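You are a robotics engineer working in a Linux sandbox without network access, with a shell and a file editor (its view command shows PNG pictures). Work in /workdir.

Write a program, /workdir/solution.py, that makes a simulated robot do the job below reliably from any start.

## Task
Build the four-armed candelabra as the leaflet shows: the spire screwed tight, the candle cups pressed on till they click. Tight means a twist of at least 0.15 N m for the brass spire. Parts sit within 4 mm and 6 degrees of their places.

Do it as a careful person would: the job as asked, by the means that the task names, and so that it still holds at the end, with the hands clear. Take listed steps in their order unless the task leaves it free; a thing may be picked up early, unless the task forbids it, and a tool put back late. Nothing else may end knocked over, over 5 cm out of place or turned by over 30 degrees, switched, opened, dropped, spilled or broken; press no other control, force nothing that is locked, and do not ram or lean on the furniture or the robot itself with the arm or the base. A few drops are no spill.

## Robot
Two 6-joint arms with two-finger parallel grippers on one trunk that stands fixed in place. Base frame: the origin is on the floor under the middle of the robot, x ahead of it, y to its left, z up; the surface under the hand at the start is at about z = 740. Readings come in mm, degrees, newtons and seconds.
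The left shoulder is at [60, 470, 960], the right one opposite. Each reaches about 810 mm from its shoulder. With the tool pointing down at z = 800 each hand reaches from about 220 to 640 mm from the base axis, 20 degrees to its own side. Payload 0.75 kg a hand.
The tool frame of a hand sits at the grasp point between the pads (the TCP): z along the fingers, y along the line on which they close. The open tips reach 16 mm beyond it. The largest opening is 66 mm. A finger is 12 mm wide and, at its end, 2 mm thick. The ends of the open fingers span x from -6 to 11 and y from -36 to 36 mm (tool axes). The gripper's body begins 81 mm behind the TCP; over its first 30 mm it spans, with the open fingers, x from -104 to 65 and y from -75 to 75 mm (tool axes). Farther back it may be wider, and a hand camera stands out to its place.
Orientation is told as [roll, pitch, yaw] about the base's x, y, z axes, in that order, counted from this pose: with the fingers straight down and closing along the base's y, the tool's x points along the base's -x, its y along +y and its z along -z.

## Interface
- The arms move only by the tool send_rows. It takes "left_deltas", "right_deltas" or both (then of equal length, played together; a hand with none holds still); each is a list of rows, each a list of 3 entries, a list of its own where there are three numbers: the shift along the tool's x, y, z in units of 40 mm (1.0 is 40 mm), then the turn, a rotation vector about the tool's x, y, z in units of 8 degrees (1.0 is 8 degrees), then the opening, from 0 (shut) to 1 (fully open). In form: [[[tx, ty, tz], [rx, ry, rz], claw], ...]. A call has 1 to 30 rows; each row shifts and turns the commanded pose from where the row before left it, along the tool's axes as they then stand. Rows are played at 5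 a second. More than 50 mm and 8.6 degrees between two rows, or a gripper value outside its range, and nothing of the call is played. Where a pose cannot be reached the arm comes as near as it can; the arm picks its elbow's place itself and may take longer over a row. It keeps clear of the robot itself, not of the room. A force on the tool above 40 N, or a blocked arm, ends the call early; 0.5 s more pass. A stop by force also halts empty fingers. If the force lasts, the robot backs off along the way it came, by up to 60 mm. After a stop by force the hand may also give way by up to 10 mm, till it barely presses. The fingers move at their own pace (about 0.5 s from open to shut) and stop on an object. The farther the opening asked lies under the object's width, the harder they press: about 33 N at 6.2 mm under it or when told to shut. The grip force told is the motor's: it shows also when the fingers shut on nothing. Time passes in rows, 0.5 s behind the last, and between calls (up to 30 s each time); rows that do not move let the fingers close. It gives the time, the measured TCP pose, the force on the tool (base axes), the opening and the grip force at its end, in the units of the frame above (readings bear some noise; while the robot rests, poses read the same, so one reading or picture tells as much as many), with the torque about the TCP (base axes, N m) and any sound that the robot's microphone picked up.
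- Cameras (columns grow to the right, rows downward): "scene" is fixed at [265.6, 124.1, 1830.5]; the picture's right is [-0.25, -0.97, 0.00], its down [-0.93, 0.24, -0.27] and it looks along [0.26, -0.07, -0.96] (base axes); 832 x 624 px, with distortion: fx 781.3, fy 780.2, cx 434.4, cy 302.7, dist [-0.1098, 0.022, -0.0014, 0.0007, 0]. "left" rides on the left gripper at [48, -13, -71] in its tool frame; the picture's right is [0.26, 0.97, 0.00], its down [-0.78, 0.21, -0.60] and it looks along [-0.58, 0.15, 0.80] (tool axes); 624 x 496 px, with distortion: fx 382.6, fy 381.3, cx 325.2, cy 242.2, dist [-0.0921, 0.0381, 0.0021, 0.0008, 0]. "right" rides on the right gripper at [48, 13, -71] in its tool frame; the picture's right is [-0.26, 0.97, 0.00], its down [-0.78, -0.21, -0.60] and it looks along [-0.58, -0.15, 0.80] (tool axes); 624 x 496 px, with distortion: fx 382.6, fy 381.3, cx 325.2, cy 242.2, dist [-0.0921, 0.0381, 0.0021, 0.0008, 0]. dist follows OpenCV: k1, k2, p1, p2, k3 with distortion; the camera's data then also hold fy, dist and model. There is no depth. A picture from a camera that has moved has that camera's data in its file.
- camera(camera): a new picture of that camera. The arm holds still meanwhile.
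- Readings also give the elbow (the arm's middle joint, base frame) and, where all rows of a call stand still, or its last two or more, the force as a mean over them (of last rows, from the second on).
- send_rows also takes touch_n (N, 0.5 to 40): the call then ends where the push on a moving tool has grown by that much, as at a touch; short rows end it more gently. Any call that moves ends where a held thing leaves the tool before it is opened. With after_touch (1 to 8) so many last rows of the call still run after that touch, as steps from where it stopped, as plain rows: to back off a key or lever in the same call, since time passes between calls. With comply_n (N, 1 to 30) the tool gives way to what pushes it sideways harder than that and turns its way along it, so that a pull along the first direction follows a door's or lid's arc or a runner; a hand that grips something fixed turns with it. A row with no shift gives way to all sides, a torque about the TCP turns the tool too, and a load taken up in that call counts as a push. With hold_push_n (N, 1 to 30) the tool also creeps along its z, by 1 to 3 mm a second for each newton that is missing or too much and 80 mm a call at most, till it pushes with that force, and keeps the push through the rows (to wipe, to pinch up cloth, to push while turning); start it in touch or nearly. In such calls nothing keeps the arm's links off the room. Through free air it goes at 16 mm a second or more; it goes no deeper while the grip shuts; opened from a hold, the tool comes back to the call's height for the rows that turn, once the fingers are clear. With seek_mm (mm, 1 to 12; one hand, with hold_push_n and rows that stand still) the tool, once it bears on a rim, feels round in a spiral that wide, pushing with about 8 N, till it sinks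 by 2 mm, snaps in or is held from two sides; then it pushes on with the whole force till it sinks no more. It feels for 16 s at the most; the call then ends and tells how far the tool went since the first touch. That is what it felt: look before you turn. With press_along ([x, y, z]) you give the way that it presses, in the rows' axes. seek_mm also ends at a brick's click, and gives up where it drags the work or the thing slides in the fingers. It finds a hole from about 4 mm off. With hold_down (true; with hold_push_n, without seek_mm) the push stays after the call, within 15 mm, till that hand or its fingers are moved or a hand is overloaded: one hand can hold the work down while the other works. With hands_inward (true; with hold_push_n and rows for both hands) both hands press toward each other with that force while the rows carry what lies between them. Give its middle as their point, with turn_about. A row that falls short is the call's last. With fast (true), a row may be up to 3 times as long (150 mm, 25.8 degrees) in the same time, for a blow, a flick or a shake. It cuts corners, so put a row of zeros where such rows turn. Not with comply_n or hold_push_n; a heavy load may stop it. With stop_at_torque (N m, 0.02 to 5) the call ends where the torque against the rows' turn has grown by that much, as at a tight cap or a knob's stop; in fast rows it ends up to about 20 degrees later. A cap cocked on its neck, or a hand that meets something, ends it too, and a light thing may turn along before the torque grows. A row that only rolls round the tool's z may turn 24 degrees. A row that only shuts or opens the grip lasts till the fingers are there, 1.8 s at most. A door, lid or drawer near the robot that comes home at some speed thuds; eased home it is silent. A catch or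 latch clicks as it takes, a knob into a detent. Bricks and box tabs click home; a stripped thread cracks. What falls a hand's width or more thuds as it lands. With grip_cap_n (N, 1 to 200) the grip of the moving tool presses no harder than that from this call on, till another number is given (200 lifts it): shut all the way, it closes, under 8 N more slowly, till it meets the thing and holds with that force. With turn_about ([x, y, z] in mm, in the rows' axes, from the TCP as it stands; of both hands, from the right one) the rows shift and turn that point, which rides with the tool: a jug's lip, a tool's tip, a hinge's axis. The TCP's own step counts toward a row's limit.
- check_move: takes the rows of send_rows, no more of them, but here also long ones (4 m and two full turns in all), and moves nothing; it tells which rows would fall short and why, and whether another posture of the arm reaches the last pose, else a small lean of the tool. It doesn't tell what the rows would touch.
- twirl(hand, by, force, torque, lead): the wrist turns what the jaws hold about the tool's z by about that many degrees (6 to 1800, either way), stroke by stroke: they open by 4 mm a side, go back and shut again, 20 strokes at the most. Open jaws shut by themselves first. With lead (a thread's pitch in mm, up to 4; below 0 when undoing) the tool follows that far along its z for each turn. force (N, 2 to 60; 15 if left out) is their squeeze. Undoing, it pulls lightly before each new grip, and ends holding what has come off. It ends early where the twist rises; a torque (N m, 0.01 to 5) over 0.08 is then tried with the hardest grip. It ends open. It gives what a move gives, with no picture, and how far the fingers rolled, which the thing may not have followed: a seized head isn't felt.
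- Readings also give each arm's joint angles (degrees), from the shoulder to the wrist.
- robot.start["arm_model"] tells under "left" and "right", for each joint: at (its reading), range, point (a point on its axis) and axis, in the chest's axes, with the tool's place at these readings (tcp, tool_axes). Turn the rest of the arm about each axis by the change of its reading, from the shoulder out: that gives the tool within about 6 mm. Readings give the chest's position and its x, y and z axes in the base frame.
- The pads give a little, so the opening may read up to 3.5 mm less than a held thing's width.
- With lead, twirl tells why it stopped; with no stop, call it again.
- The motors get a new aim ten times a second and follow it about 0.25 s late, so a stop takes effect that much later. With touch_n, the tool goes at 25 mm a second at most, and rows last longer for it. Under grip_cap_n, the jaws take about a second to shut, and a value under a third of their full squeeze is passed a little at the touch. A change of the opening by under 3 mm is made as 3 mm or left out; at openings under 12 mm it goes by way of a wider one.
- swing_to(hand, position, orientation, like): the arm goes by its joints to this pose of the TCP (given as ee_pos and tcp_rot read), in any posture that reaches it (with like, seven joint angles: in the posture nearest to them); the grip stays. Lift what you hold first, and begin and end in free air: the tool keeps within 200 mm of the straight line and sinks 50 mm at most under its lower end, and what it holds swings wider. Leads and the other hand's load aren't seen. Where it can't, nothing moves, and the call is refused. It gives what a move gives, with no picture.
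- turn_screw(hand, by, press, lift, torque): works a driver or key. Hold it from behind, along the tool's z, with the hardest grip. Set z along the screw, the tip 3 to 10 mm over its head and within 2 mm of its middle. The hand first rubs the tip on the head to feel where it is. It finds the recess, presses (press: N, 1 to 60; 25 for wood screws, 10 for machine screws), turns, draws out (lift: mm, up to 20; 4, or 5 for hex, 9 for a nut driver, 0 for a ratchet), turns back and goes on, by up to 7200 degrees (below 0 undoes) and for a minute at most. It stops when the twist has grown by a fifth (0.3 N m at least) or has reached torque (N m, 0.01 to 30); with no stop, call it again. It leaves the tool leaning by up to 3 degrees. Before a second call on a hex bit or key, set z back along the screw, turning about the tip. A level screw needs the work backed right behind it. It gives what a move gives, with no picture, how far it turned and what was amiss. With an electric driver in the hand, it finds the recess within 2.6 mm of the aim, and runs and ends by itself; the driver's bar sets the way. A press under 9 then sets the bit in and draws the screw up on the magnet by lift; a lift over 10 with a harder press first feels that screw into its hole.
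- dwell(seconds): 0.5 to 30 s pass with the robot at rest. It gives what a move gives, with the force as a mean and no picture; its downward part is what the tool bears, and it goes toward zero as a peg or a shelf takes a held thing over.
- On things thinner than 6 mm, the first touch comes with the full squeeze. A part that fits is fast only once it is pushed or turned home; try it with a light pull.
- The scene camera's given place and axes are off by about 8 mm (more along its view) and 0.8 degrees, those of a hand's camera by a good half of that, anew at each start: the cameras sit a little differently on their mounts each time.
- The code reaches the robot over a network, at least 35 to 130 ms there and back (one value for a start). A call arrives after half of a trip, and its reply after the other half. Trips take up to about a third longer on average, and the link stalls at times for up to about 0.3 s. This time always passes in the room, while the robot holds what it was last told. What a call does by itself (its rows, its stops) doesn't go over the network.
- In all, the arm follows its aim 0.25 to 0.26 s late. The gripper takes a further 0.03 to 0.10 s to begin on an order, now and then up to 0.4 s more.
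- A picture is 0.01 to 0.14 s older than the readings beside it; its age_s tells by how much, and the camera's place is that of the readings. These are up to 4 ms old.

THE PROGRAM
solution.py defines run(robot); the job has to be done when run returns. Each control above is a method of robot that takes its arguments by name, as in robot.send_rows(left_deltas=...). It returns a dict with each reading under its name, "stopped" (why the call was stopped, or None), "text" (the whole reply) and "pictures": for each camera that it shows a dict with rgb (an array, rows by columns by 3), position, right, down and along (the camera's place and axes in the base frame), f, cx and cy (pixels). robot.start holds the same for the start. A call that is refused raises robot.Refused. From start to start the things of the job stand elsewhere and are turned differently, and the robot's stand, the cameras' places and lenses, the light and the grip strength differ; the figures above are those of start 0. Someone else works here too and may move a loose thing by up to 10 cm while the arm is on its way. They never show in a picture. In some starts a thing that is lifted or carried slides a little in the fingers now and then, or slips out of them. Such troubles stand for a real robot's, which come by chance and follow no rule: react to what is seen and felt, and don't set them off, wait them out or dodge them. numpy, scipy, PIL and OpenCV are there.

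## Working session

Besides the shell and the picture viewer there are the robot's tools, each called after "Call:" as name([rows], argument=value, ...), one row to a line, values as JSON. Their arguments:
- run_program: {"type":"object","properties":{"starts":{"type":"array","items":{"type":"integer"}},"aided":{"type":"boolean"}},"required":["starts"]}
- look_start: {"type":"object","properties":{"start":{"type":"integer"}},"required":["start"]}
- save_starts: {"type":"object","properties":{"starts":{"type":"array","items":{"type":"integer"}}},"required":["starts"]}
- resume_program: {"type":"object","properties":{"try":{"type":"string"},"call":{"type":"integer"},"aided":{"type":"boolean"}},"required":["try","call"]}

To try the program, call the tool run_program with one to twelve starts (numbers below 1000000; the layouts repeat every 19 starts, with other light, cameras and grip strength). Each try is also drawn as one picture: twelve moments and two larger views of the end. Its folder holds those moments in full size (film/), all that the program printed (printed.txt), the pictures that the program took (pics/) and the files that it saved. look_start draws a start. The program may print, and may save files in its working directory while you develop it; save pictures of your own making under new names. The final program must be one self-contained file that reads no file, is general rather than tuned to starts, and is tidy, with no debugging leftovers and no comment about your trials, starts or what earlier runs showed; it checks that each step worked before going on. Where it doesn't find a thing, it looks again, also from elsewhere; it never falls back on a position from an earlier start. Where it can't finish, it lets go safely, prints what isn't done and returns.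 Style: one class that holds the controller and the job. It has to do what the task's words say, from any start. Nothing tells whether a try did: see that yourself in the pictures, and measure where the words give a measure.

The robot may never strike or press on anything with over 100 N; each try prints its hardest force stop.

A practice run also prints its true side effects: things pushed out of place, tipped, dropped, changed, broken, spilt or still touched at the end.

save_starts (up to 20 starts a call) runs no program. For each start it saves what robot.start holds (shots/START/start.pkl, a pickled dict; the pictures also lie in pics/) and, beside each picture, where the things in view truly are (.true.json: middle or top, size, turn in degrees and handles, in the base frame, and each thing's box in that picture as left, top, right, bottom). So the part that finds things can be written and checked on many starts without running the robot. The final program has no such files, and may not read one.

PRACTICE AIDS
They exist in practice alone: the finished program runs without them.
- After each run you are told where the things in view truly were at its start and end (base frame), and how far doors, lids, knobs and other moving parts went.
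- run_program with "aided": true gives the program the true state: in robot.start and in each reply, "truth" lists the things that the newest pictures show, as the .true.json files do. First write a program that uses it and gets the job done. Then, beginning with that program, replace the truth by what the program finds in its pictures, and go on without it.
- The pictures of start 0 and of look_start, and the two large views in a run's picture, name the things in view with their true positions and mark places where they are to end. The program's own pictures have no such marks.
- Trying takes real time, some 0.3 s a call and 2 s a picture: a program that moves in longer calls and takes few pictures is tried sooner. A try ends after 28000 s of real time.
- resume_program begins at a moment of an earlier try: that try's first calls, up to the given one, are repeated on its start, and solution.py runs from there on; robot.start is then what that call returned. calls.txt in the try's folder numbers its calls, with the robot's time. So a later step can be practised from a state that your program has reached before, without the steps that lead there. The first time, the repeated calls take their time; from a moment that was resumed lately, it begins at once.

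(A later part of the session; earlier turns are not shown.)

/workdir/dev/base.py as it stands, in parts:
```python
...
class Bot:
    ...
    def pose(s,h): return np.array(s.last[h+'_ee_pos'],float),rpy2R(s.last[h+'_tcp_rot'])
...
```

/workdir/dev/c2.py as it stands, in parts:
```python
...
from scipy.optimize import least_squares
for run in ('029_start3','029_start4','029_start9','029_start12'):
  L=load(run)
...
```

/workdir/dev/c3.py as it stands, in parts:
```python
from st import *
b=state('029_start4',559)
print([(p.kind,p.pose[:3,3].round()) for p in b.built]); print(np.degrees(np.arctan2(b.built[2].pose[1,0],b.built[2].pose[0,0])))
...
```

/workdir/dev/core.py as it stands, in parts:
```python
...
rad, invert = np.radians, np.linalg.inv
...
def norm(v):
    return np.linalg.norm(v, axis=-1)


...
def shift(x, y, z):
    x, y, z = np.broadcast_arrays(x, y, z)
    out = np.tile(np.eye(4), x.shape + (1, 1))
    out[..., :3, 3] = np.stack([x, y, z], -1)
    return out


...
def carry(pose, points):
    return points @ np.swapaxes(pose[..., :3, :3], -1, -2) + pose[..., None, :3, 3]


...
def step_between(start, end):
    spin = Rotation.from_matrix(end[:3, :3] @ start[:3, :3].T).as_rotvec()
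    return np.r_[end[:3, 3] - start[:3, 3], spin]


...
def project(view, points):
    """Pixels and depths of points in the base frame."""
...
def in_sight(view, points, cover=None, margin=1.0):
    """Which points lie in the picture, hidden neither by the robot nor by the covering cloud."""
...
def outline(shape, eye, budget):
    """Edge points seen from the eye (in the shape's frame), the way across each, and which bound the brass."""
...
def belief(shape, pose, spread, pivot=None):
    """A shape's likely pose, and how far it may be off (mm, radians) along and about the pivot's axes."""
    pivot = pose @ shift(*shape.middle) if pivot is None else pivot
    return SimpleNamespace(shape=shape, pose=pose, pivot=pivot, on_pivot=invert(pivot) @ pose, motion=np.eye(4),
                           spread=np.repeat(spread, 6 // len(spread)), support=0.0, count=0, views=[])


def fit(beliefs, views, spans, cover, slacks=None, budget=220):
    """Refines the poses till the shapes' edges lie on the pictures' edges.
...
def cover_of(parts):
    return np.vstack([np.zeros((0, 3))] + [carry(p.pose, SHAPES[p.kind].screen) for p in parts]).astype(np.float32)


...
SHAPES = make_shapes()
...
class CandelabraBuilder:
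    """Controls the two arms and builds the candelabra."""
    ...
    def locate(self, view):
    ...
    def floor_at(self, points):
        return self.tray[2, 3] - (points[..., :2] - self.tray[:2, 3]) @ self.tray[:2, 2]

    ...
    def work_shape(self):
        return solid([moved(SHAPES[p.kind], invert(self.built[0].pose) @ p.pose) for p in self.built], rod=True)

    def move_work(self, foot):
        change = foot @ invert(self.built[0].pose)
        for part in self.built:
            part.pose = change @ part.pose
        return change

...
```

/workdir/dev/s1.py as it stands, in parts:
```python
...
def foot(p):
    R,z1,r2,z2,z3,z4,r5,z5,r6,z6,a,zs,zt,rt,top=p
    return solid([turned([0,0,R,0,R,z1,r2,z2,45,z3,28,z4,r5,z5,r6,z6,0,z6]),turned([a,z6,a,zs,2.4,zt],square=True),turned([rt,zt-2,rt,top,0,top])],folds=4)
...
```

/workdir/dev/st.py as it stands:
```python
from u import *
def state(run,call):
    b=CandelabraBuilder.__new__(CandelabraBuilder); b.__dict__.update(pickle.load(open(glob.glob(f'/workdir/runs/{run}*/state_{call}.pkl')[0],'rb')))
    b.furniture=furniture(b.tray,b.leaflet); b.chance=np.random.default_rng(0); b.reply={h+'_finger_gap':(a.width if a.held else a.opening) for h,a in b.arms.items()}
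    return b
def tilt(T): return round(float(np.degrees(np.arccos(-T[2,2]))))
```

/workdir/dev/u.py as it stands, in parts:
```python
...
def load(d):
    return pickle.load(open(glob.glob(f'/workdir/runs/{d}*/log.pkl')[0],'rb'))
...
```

View /workdir/view/f.png

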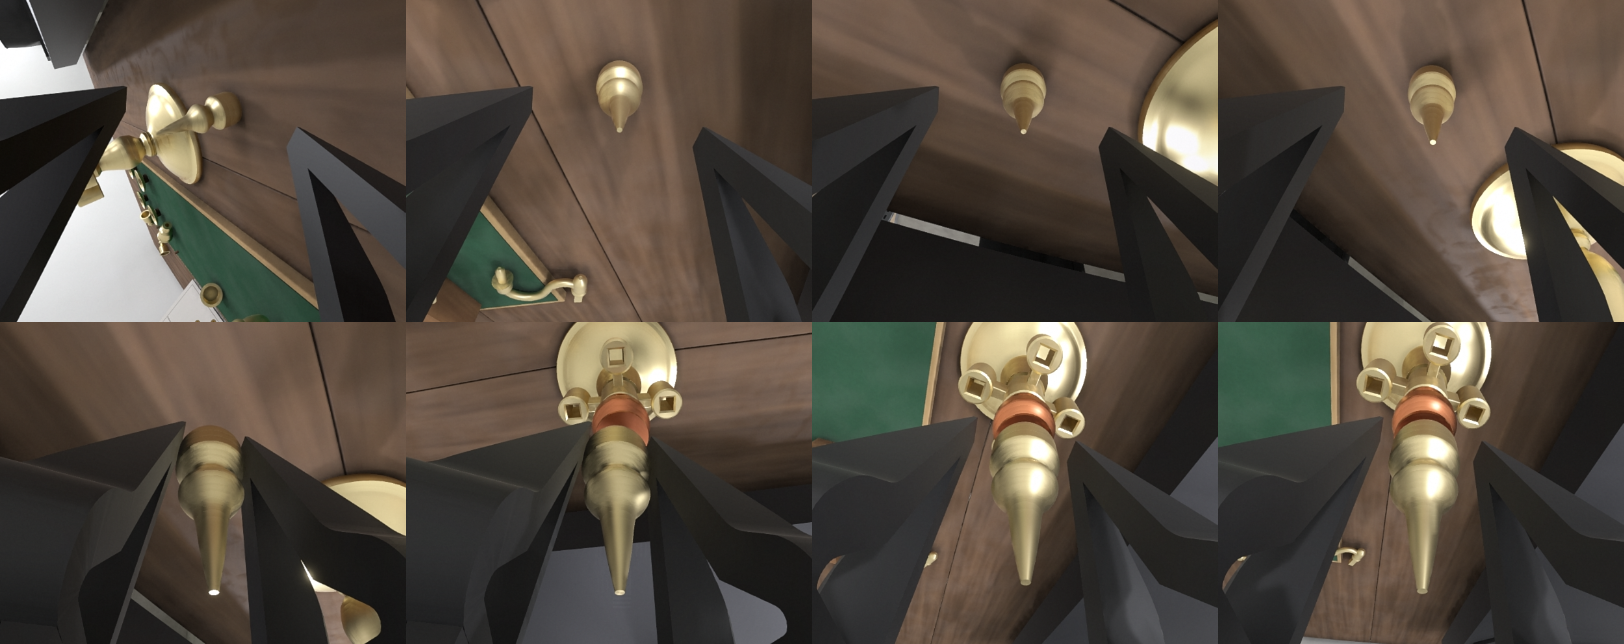

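```bash
cd /workdir; for s in 3 4 9; do echo == $s; awk '/SEATED knop/{f=1} /take arm/{f=0} f' runs/029_start$s/log.txt | grep -A1 -E "^\[[0-9]+\] +[0-9]+ (False|True)" | grep -v "^--" | cut -c1-120 | sed 's/  */ /g' | paste - - | tail -16; done; cd dev; cat >> st.py <<'E'
def views_of(run):
    L=load(run); d=glob.glob(f'/workdir/runs/{run}*')[0]
    fs=sorted(glob.glob(d+'/pics/*.png'),key=lambda f:int(f.split('/')[-1].split('_')[0])); fs=[f for f in fs if not f.split('/')[-1].startswith('000_')]
    js={}
    for f in fs: js.setdefault(f.split('_')[-1][:-4],[]).append((f,np.array(json.load(open(f[:-4]+'.json'))['position'])))
    b=CandelabraBuilder.__new__(CandelabraBuilder); b.arms=L['arms']; b.scene_errors=L['scene']; b.casts=L['casts']
    V={v.ncall:v for v in L['views']}; cur={c:0 for c in js}
    for v in L['views']:
        c=v.camera
        while norm(js[c][cur[c]][1]-v.told[:3,3])>0.05: cur[c]+=1
        v.file=js[c][cur[c]][0]; cur[c]+=1
    def get(n):
        v=copy(V[n]); v.rgb=cv2.imread(v.file)[...,::-1].copy(); v.maps=[]; return b.locate(v)
    return get,list(V)
def ov(v,items,centre,radius,size=400):
    c,d=project(v,centre[None]); r=min(radius*v.lens[0,0]/max(d[0],30),330); s=size/2/r; M=np.array([[s,0,size/2-s*c[0,0]],[0,s,size/2-s*c[0,1]]])
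    im=cv2.warpAffine(np.ascontiguousarray(v.rgb[...,::-1]),M,(size,size),flags=cv2.INTER_CUBIC)
    for (sh,T),col in zip(items,((0,0,255),(255,255,0),(0,255,0))):
        P,A,O=outline(sh,carry(invert(T),v.pose[None,:3,3])[0],int(150*max(1,sh.reach/radius)**1.5)); P=carry(T,P)
        if len(P):
            for p in project(v,P[in_sight(v,P)])[0]@M[:,:2].T+M[:,2]: cv2.circle(im,(int(p[0]*16),int(p[1]*16)),14,col,-1,cv2.LINE_AA,4)
    return im
def show(ims,n=4):
    ims=list(ims)
    while len(ims)%n: ims.append(ims[0]*0)
    cv2.imwrite('/workdir/view/f.png',np.vstack([np.hstack(ims[i:i+n]) for i in range(0,len(ims),n)]))
def sd(a,b): d=step_between(a,b); return f'{d[:3]}{np.degrees(d[3:])}'
E
ls ../runs/029_start12/state_2* ../runs/029_start12/state_3*; cat > c4.py <<'E'
from st import *
get,ns=views_of('029_start12'); print([n for n in ns if 220<n<310])
b=state('029_start12',int(sys.argv[1])); ims=[]
for n in [n for n in ns if 240<n<304]:
    v=get(n); foot=b.built[0].pose
    sp=belief(SHAPES['spire'],foot@shift(0,0,178),(3.0,0.01)); work=belief(b.work_shape(),foot,(4,4,1.5,.004,.004,.02),foot)
    fit([work,sp],[v],(8,5,3,2),cover_of([]),[.2],400); print(n,round(work.support,2),round(sp.support,2),work.pose[:3,3],(invert(work.pose)@sp.pose)[:3,3],(invert(v.tools['left'])@sp.pose)[:3,3]); b.move_work(work.pose)
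    ims.append(ov(v,[(work.shape,work.pose),(sp.shape,sp.pose)],work.pose[:3,3]+[0,0,150],70))
show(ims)
E
python3 c4.py $(ls ../runs/029_start12/state_2??.pkl | sed 's/.*_//; s/.pkl//' | sort -n | tail -1)
```

```text
== 3
[341] 0 False [] 5.86	[345] work sup 0.24 n 275 [ 0.5 0.2 -1.7][-0. -0. 0.] slack
[352] 1 False [] 4.98	[356] work sup 0.26 n 267 [-0.1 -0.3 -0.6][-0. 0. -0.] slack
[361] 2 False [] 4.11	[365] work sup 0.27 n 275 [ 0. -0.1 0.1][-0. 0. -0.1] slack
[368] 3 False [] 3.26	[372] work sup 0.25 n 273 [ 0.1 0.3 -0.3][ 0. -0.1 0.1] slack
[379] 4 False [] 2.38	[383] work sup 0.26 n 272 [0.2 0.1 0.1][-0. 0. -0.2] slack
[388] 5 False [] 1.51	[392] work sup 0.29 n 263 [ 0.7 -0.1 -0.1][-0. 0. -0.3] slack
[398] 6 False [] 0.66	[402] work sup 0.26 n 278 [0. 0.1 0.1][0. 0. 0.1] slack
[408] 7 True [] 0	[412] work sup 0.27 n 266 [ 0.1 -0.2 -0.1][-0. -0. -0.2] slack
[421] 8 True [0.1 0.1 0.1 0.1] 0	[425] work sup 0.27 n 273 [-0.3 0.2 -0. ][ 0. 0. -0.2] slack
[434] 9 True [0.1 0.2 0.2 0.2] 0	[438] work sup 0.27 n 264 [-0. 0.1 -0.3][-0. -0. 0.2] slack
[446] 10 True [0.2 0.2 0.1 0.1] 0	[450] work sup 0.26 n 264 [ 0.5 -0. 0.2][ 0. 0. -0.2] slack
[459] 11 True [0.2 0. 0.1 0.2] 0	[463] work sup 0.26 n 269 [-0.2 0. 0. ][-0. 0. -0.1] slack
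[472] 12 True [0.1 0.1 0.2 0.2] 0	[476] work sup 0.27 n 266 [ 0.1 -0.3 -0. ][ 0. -0. 0.1] slack
[485] 13 True [0.2 0.2 0.1 0.1] 0	[489] work sup 0.25 n 263 [0.1 0.2 0.1][ 0. -0. -0.1] slack
[498] 14 True [0.1 0.1 0.1 0.2] 0	[502] work sup 0.28 n 249 [-0.1 0.1 -0.2][ 0. -0. -0.2] slack
[511] 15 True [0.1 0.2 0.2 0.2] 0	[515] work sup 0.26 n 273 [ 0.2 -0. -0.2][ 0. -0. 0.2] slack
== 4
[226] 0 False [] 4.99	[230] work sup 0.28 n 283 [ 0.2 0.1 -0.6][-0.1 0. -0.2] slack
[236] 1 False [] 4.1	[240] work sup 0.30 n 284 [-0.3 -0.4 -0.1][-0. 0. -0.4] slack
[247] 2 False [] 3.24	[251] work sup 0.28 n 286 [ 0.4 0.2 -0. ][ 0. -0. -0.1] slack
[257] 3 False [] 2.39	[261] work sup 0.29 n 284 [-0. -0.1 -0.1][-0. -0. -0.2] slack
[268] 4 False [] 1.5	[272] work sup 0.31 n 271 [-0.3 0.1 0.1][ 0. 0. -0.] slack
[279] 5 False [] 0.63	[283] work sup 0.28 n 283 [-0.3 -0.1 0.1][ 0. -0. -0.] slack
[289] 6 False [] 0	[293] work sup 0.29 n 290 [ 0.2 -0.1 -0. ][-0. 0. -0.] slack
[299] 7 True [] 0	[303] work sup 0.30 n 284 [ 0.1 -0.4 -0. ][-0. 0. -0.1] slack
[312] 8 False [0.2 0. 0.1 0.1] 0	[316] work sup 0.30 n 287 [-0. 0.2 -0. ][ 0. 0. -0.1] slack
[322] 9 True [] 0	[326] work sup 0.30 n 297 [ 0. -0.1 -0.1][-0. 0. 0.] slack
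[334] 10 True [0.1 0.1 0.2 0.2] 0	[338] work sup 0.31 n 276 [0.1 0.2 0.2][ 0. -0. -0.] slack
[347] 11 True [0.2 0.3 0.2 0.2] 0	[351] work sup 0.30 n 291 [-0.2 0.2 -0.3][ 0. 0. -0.] slack
[360] 12 True [0.2 0.2 0.1 0.1] 0	[364] work sup 0.28 n 290 [ 0. -0.1 0.1][-0. -0. -0.] slack
[372] 13 True [0.2 0.1 0.2 0.3] 0	[376] work sup 0.31 n 285 [-0. 0. -0.1][-0. -0. -0.1] slack
[385] 14 True [0.1 0.2 0.3 0.2] 0	[389] work sup 0.29 n 291 [0. 0.2 0.1][ 0. 0. -0.] slack
== 9
[276] 0 False [] 5.63	[278] SOUND thud
[426] 0 False [] 5.69	[430] work sup 0.36 n 289 [0.4 0.3 0. ][-0.1 0. 0.2] slack
[437] 1 False [] 4.8	[441] work sup 0.32 n 296 [ 0.1 0.4 -0. ][ 0. -0. 0.] slack
[448] 2 False [] 3.93	[452] work sup 0.32 n 289 [0.2 0. 0.1][-0. -0. -0.2] slack
[458] 3 False [] 3.09	[462] work sup 0.33 n 296 [-0.7 0. -0.2][ 0. 0. -0.1] slack
[469] 4 False [] 2.2	[473] work sup 0.32 n 290 [ 0.4 0. -0. ][-0. -0. 0.] slack
[478] 5 False [] 1.33	[482] work sup 0.33 n 281 [0.2 0. 0.1][-0. -0. 0.] slack
[488] 6 False [] 0.49	[492] work sup 0.32 n 287 [-0.2 0.2 0. ][ 0. 0. -0.1] slack
[498] 7 True [] 0	[502] work sup 0.31 n 285 [-0. 0. 0.][ 0. -0. 0.1] slack
[511] 8 True [0.2 0.2 0.2 0.1] 0	[515] work sup 0.31 n 281 [0.2 0.1 0.1][ 0. -0. -0.] slack
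[523] 9 True [0.2 0.2 0.2 0.2] 0	[527] work sup 0.30 n 290 [-0.1 -0.1 -0.1][-0. 0. -0.1] slack
[536] 10 True [0.1 0.1 0.2 0.2] 0	[540] work sup 0.31 n 288 [ 0.1 0. -0.3][-0. 0. 0.] slack
[549] 11 True [0.1 0.2 0.2 0.1] 0	[553] work sup 0.30 n 295 [-0.1 -0.1 0. ][ 0. -0. -0.] slack
../runs/029_start12/state_203.pkl
../runs/029_start12/state_2039.pkl
../runs/029_start12/state_210.pkl
../runs/029_start12/state_2115.pkl
../runs/029_start12/state_2193.pkl
../runs/029_start12/state_224.pkl
../runs/029_start12/state_2270.pkl
../runs/029_start12/state_303.pkl
../runs/029_start12/state_379.pkl
[224, 227, 228, 245, 256, 265, 273, 284, 295, 303, 305, 307, 309]
245 0.21 0.32 [327.6  10.  736.6] [  0.7   4.7 185.6] [ 2.5  0.6 11.2]
256 0.23 0.25 [325.5  11.5 736.7] [  0.7   5.1 184.7] [ 3.7 -1.8 10. ]
265 0.15 0.04 [321.1  13.2 737.2] [ -4.4   3.1 173.8] [ 2.3 -6.7 20.5]
273 0.18 0.32 [318.2  14.3 737.3] [ -0.4   4.4 182.8] [ 4.2 -1.1 10.4]
284 0.16 0.28 [318.3  14.8 737.6] [ -0.1   5.2 181.6] [ 4.8 -1.7 11.1]
295 0.17 0.29 [315.1  15.3 737.3] [  0.5   4.9 181.2] [ 4.6 -2.9 13. ]
303 0.06 0.05 [314.7  15.2 737.2] [ -1.7   0.8 180.2] [ 2.4 -9.1 12.7]
```

View /workdir/view/f.png

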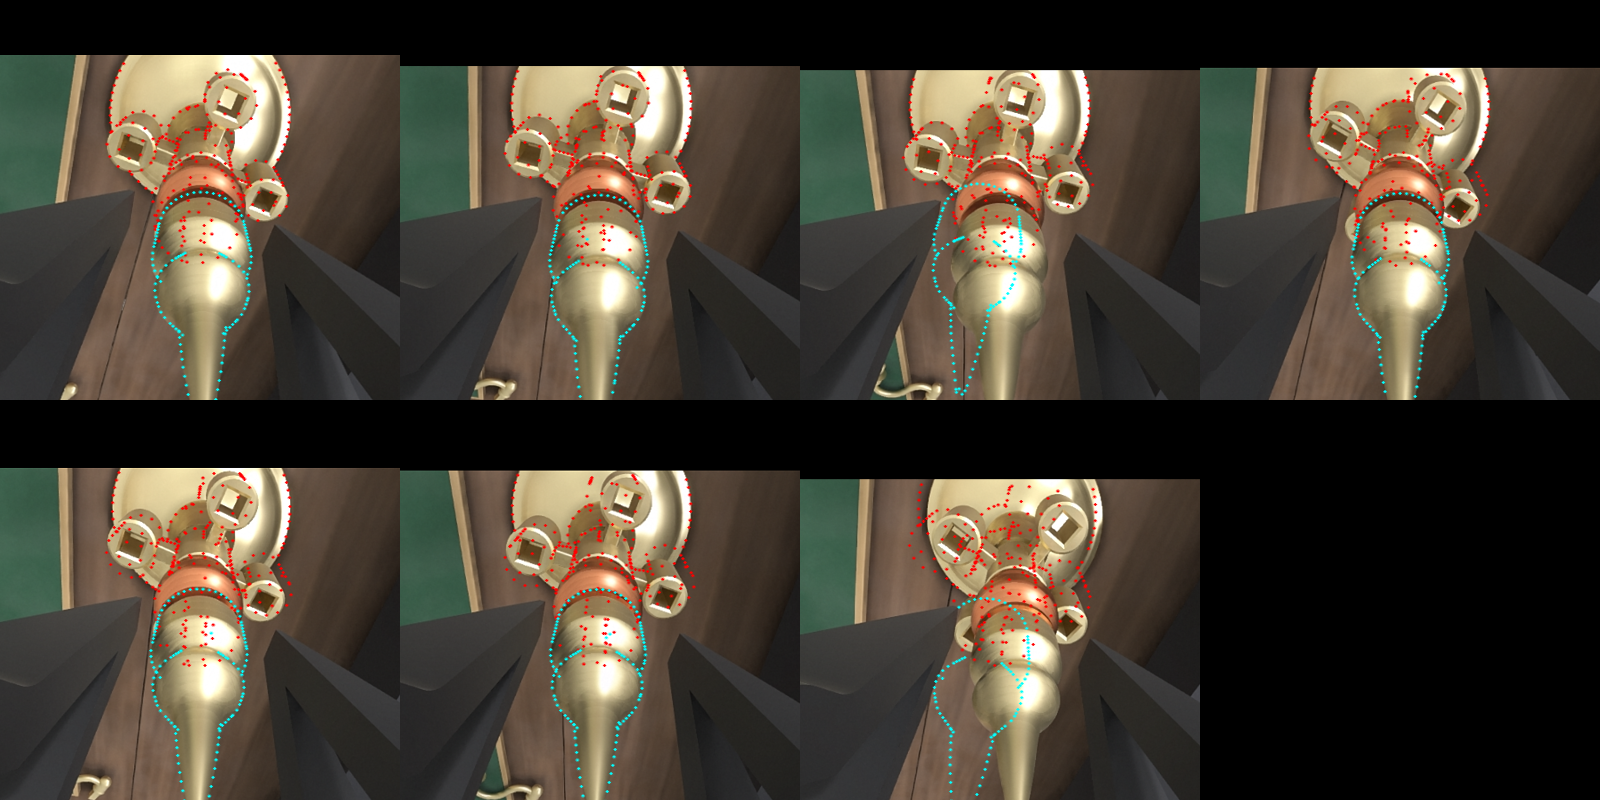

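```bash
cd /workdir; grep -E "foot|work sup|sight seat" runs/029_start12/log.txt | head -32 | cut -c1-200 | sed 's/  */ /g'; cd dev; cat > c5.py <<'E'
from st import *
for run in ('029_start3','029_start4','029_start9','029_start12'):
    get,ns=views_of(run); calls=sorted(int(f.split('_')[-1][:-4]) for f in glob.glob(f'/workdir/runs/{run}/state_*.pkl'))
    for c in calls:
        b=state(run,c)
        if b.built: break
    vs=[get(n) for n in ns if n<=c][-2:]; foot=b.built[0].pose
    s=fit([belief(SHAPES['foot'],foot,(3,3,3,.03,.03,.02),foot)],vs,(6,4,3,2),cover_of([]),[.2,1.5],400)
    print(run,c,'tray n',np.degrees(b.tray[:2,2]).round(2).tolist(),'foot n',np.degrees(s.pose[:2,2]).round(2).tolist(),s.pose[:3,3],round(s.support,2),'floor',b.floor_at(s.pose[:3,3]).round(1),np.degrees(np.sqrt(np.diag(s.doubt))[3:]).round(2).tolist())
    for c2 in calls[calls.index(c)+1:][:14:2]: f=state(run,c2).built[0].pose; print('   ',c2,np.degrees(f[:2,2]).round(2).tolist(),f[:3,3])
E
python3 c5.py
```

```text
[41] search 19 (0.7,) 20s knop[633 29 751] foot[434 34 751] arm[554 308 761] arm[382 330 752] pan[ 534 -193 758] hub[603 229 749] pan[ 450 -284 758] pan[ 535 -283 758] spire[605 87 764] arm[518 
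[56] take foot [434. 34. 751.] right tilt 59 60 w 6.1 score 0.9 seat t=168
[61] refit foot [0.99, 0.95, 0.95, 0.74, 0.95, 1.06] [ 2.2 -2.1 0.3][ 1.4 1.3 -6.9] low 2.0
[63] refit foot [0.94, 0.94, 0.94, 0.64, 0.92, 1.06] [ 0.1 -0.1 0.1][ 0.1 0.1 -2.1] low 2.1
[75] foot [ 6. -1.4 2.9][-0. 0. -1.7] 1 sup 0.35 [ 0.9 -0.5 -0.8][ 0.8 -0.5 -0.1]
[91] work sup 0.31 n 249 [-1.3 1.6 -0.5][-0. -0.1 -0. ] slack [ 0.3 -2.8 0.5]
[91] sight seat 0.30/212 [-0. 0.2 -1.1][-0. -0.1 -0. ] held 0.44/443 [-0.1 0.1 0. ][0. 0. 0.1] at [ 1.7 -5.7 163.1]
[96] work sup 0.33 n 234 [-0. 0.1 -0.3][-0. -0. -0.] slack [ 0.5 -3. 0.6]
[96] sight seat 0.32/170 [-0.1 0. -0.3][ 0. -0. -0.] held 0.45/439 [-0. 0. 0.][-0. -0. 0.] at [ -0.2 -0.4 156.1]
[112] work sup 0.30 n 341 [-0.7 -0.5 0.1][-0. -0. 0.1] slack [ 0.7 -1.8 -0.7]
[127] work sup 0.35 n 388 [ 0.6 0.1 -0.6][ 0. -0. -0.] slack [ 0.2 -3.3 0.6]
[127] sight seat 0.22/137 [-0.9 0.3 -0.5][ 0.3 -0. -0. ] held 0.21/400 [-0.3 0.1 -0.4][-0.2 -1. -0.1] at [ 1.5 1. 98. ]
[132] work sup 0.37 n 364 [ 0.1 -0.4 -0.5][ 0.1 -0. 0. ] slack [ 0. -3. 0.]
[132] sight seat 0.22/72 [-1.4 0.1 -0.1][ 0.3 -0. -0. ] held 0.22/393 [-0. 0. -0.2][-0.2 -0.4 -0. ] at [ 0.5 1.1 87.5]
[137] work sup 0.37 n 374 [-0. -0.1 -0.3][ 0. -0. -0.] slack [ 0. -2.9 -0.2]
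[137] sight seat 0.23/79 [-1.4 0.3 -0. ][ 0.3 -0. -0. ] held 0.21/395 [-0.1 0.1 -0.2][-0.2 -0.3 -0.2] at [ 2.1 1.3 89.8]
[160] work sup 0.35 n 334 [-0.9 -2.8 -0.2][-0.1 -0.1 -0. ] slack [ 0.2 -2.1 -0.4]
[175] work sup 0.29 n 360 [ 0.9 0.2 -0.4][ 0.1 -0.2 0.1] slack [-0.8 -3.3 0.5]
[175] sight seat 0.20/397 [-1.2 0.7 0.9][-1.1 -0.7 0. ] held 0.42/384 [-0. 0. 0.1][-0. -0. -0.1] at [ 0.8 -1. 59.2]
[180] work sup 0.30 n 360 [ 0.1 -0.1 -0.3][ 0. -0.1 0. ] slack [-0.7 -3.1 0. ]
[180] sight seat 0.24/390 [ 0.1 -0. 0.2][-0.1 -0. 0. ] held 0.42/376 [-0.1 0. 0.1][-0. 0. -0.] at [-1.6 0.6 52.7]
[192] work sup 0.31 n 436 [-0. 0.3 0.2][ 0. -0. -0.1] slack [-0.6 -3.1 0. ]
[228] work sup 0.17 n 457 [0.4 0.8 2.6][ 0.1 -0. 0.2] slack [-1.1 -2.1 1.8]
[228] sight seat 0.28/313 [ 0.3 -0. 0.6][ 0.1 -0.2 0. ] held 0.42/377 [-0.1 0. 0.1][ 0. 0.3 -0.1] at [-1.3 -1.8 17.5]
[245] work sup 0.22 n 268 [-0.3 -1.1 -1.7][ 0.1 0. -0. ] slack
[256] work sup 0.23 n 269 [ 2.2 -1.6 -0.6][ 0. 0.1 -1.5] slack
[265] work sup 0.16 n 254 [ 4.5 -1.6 0.1][-0. -0. -0.8] slack
[273] work sup 0.17 n 275 [ 3.1 -1.3 0.1][ 0. 0.2 -0.7] slack
[284] work sup 0.17 n 253 [-0.2 -0.2 0.1][ 0.1 0.1 -0.7] slack
[295] work sup 0.16 n 256 [ 3.2 -0.6 -0.1][ 0. 0. -0.3] slack
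[303] work sup 0.05 n 255 [ 0.1 -1.8 0.4][ 0.1 -0.1 0.1] slack
029_start3 90 tray n [-0.14, -0.03] foot n [0.06, 0.1] [323.6   1.8 739.6] 0.35 floor 739.1 [0.1, 0.13, 1.0]
    102 [-0.14, -0.03] [323.6   1.9 739.6]
    134 [0.02, 0.07] [323.4   2.1 740.1]
    165 [-0.09, 0.09] [323.5   2.  739.4]
    192 [-0.06, 0.12] [323.5   1.5 739.6]
    212 [-0.06, 0.12] [323.5   1.5 739.6]
    281 [0.02, -0.01] [322.1   2.5 739.7]
    299 [0.02, -0.01] [322.1   2.5 739.7]
029_start4 58 tray n [0.17, -0.02] foot n [0.55, 0.4] [326.7  13.9 738. ] 0.36 floor 735.1 [0.09, 0.16, 1.05]
    69 [0.17, -0.02] [326.7  13.9 738. ]
    114 [0.49, -0.2] [326.3  15.9 737.8]
    144 [0.45, -0.16] [326.1  16.5 737.4]
    178 [0.43, -0.07] [326.2  16.6 736.7]
    196 [0.43, -0.07] [326.2  16.6 736.7]
    216 [0.43, -0.07] [326.2  16.6 736.7]
    407 [0.47, -0.08] [325.9  17.  736.7]
029_start9 57 tray n [0.06, -0.09] foot n [0.2, 0.37] [320.5  12.6 737.6] 0.36 floor 736.1 [0.24, 0.07, 1.07]
    67 [0.06, -0.09] [320.5  12.5 737.5]
    100 [0.24, 0.06] [319.9  14.4 737.3]
    132 [0.28, 0.13] [320.4  14.2 738.2]
    163 [0.33, 0.06] [320.6  14.4 738.1]
    182 [0.33, 0.06] [320.6  14.4 738.1]
    231 [0.22, -0.18] [320.4  15.1 739.1]
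    290 [0.19, -0.03] [322.2  13.5 737.6]
029_start12 75 tray n [0.07, -0.23] foot n [0.34, -0.52] [326.3   7.6 739.6] 0.36 floor 736.7 [0.19, 0.1, 1.0]
    86 [0.07, -0.23] [326.3   7.7 739.6]
    123 [0.24, -0.3] [328.3   6.4 738.9]
    171 [0.36, -0.25] [328.7   9.7 737.2]
    203 [0.69, -0.16] [327.7   9.2 736.7]
    224 [0.69, -0.16] [327.7   9.2 736.7]
    379 [0.48, 0.3] [309.2  17.3 737.4]
    519 [0.56, 0.37] [315.4  19.2 737.1]
```

```bash
cd /workdir; ls runs/029_start9/pics/*scene.png | tr '\n' ' '; python3 - <<'E'
import cv2,glob,numpy as np
fs=sorted(glob.glob('/workdir/runs/029_start9/pics/*_scene.png'),key=lambda f:int(f.split('/')[-1].split('_')[0]))
a,b=cv2.imread(fs[1]),cv2.imread(fs[-1]); cv2.imwrite('/workdir/view/f.png',np.hstack([a,b]))
E
```

```text
runs/029_start9/pics/000_scene.png runs/029_start9/pics/052_scene.png runs/029_start9/pics/1089_scene.png runs/029_start9/pics/1148_scene.png runs/029_start9/pics/351_scene.png runs/029_start9/pics/383_scene.png runs/029_start9/pics/794_scene.png runs/029_start9/pics/863_scene.png runs/029_start9/pics/935_scene.png 
```

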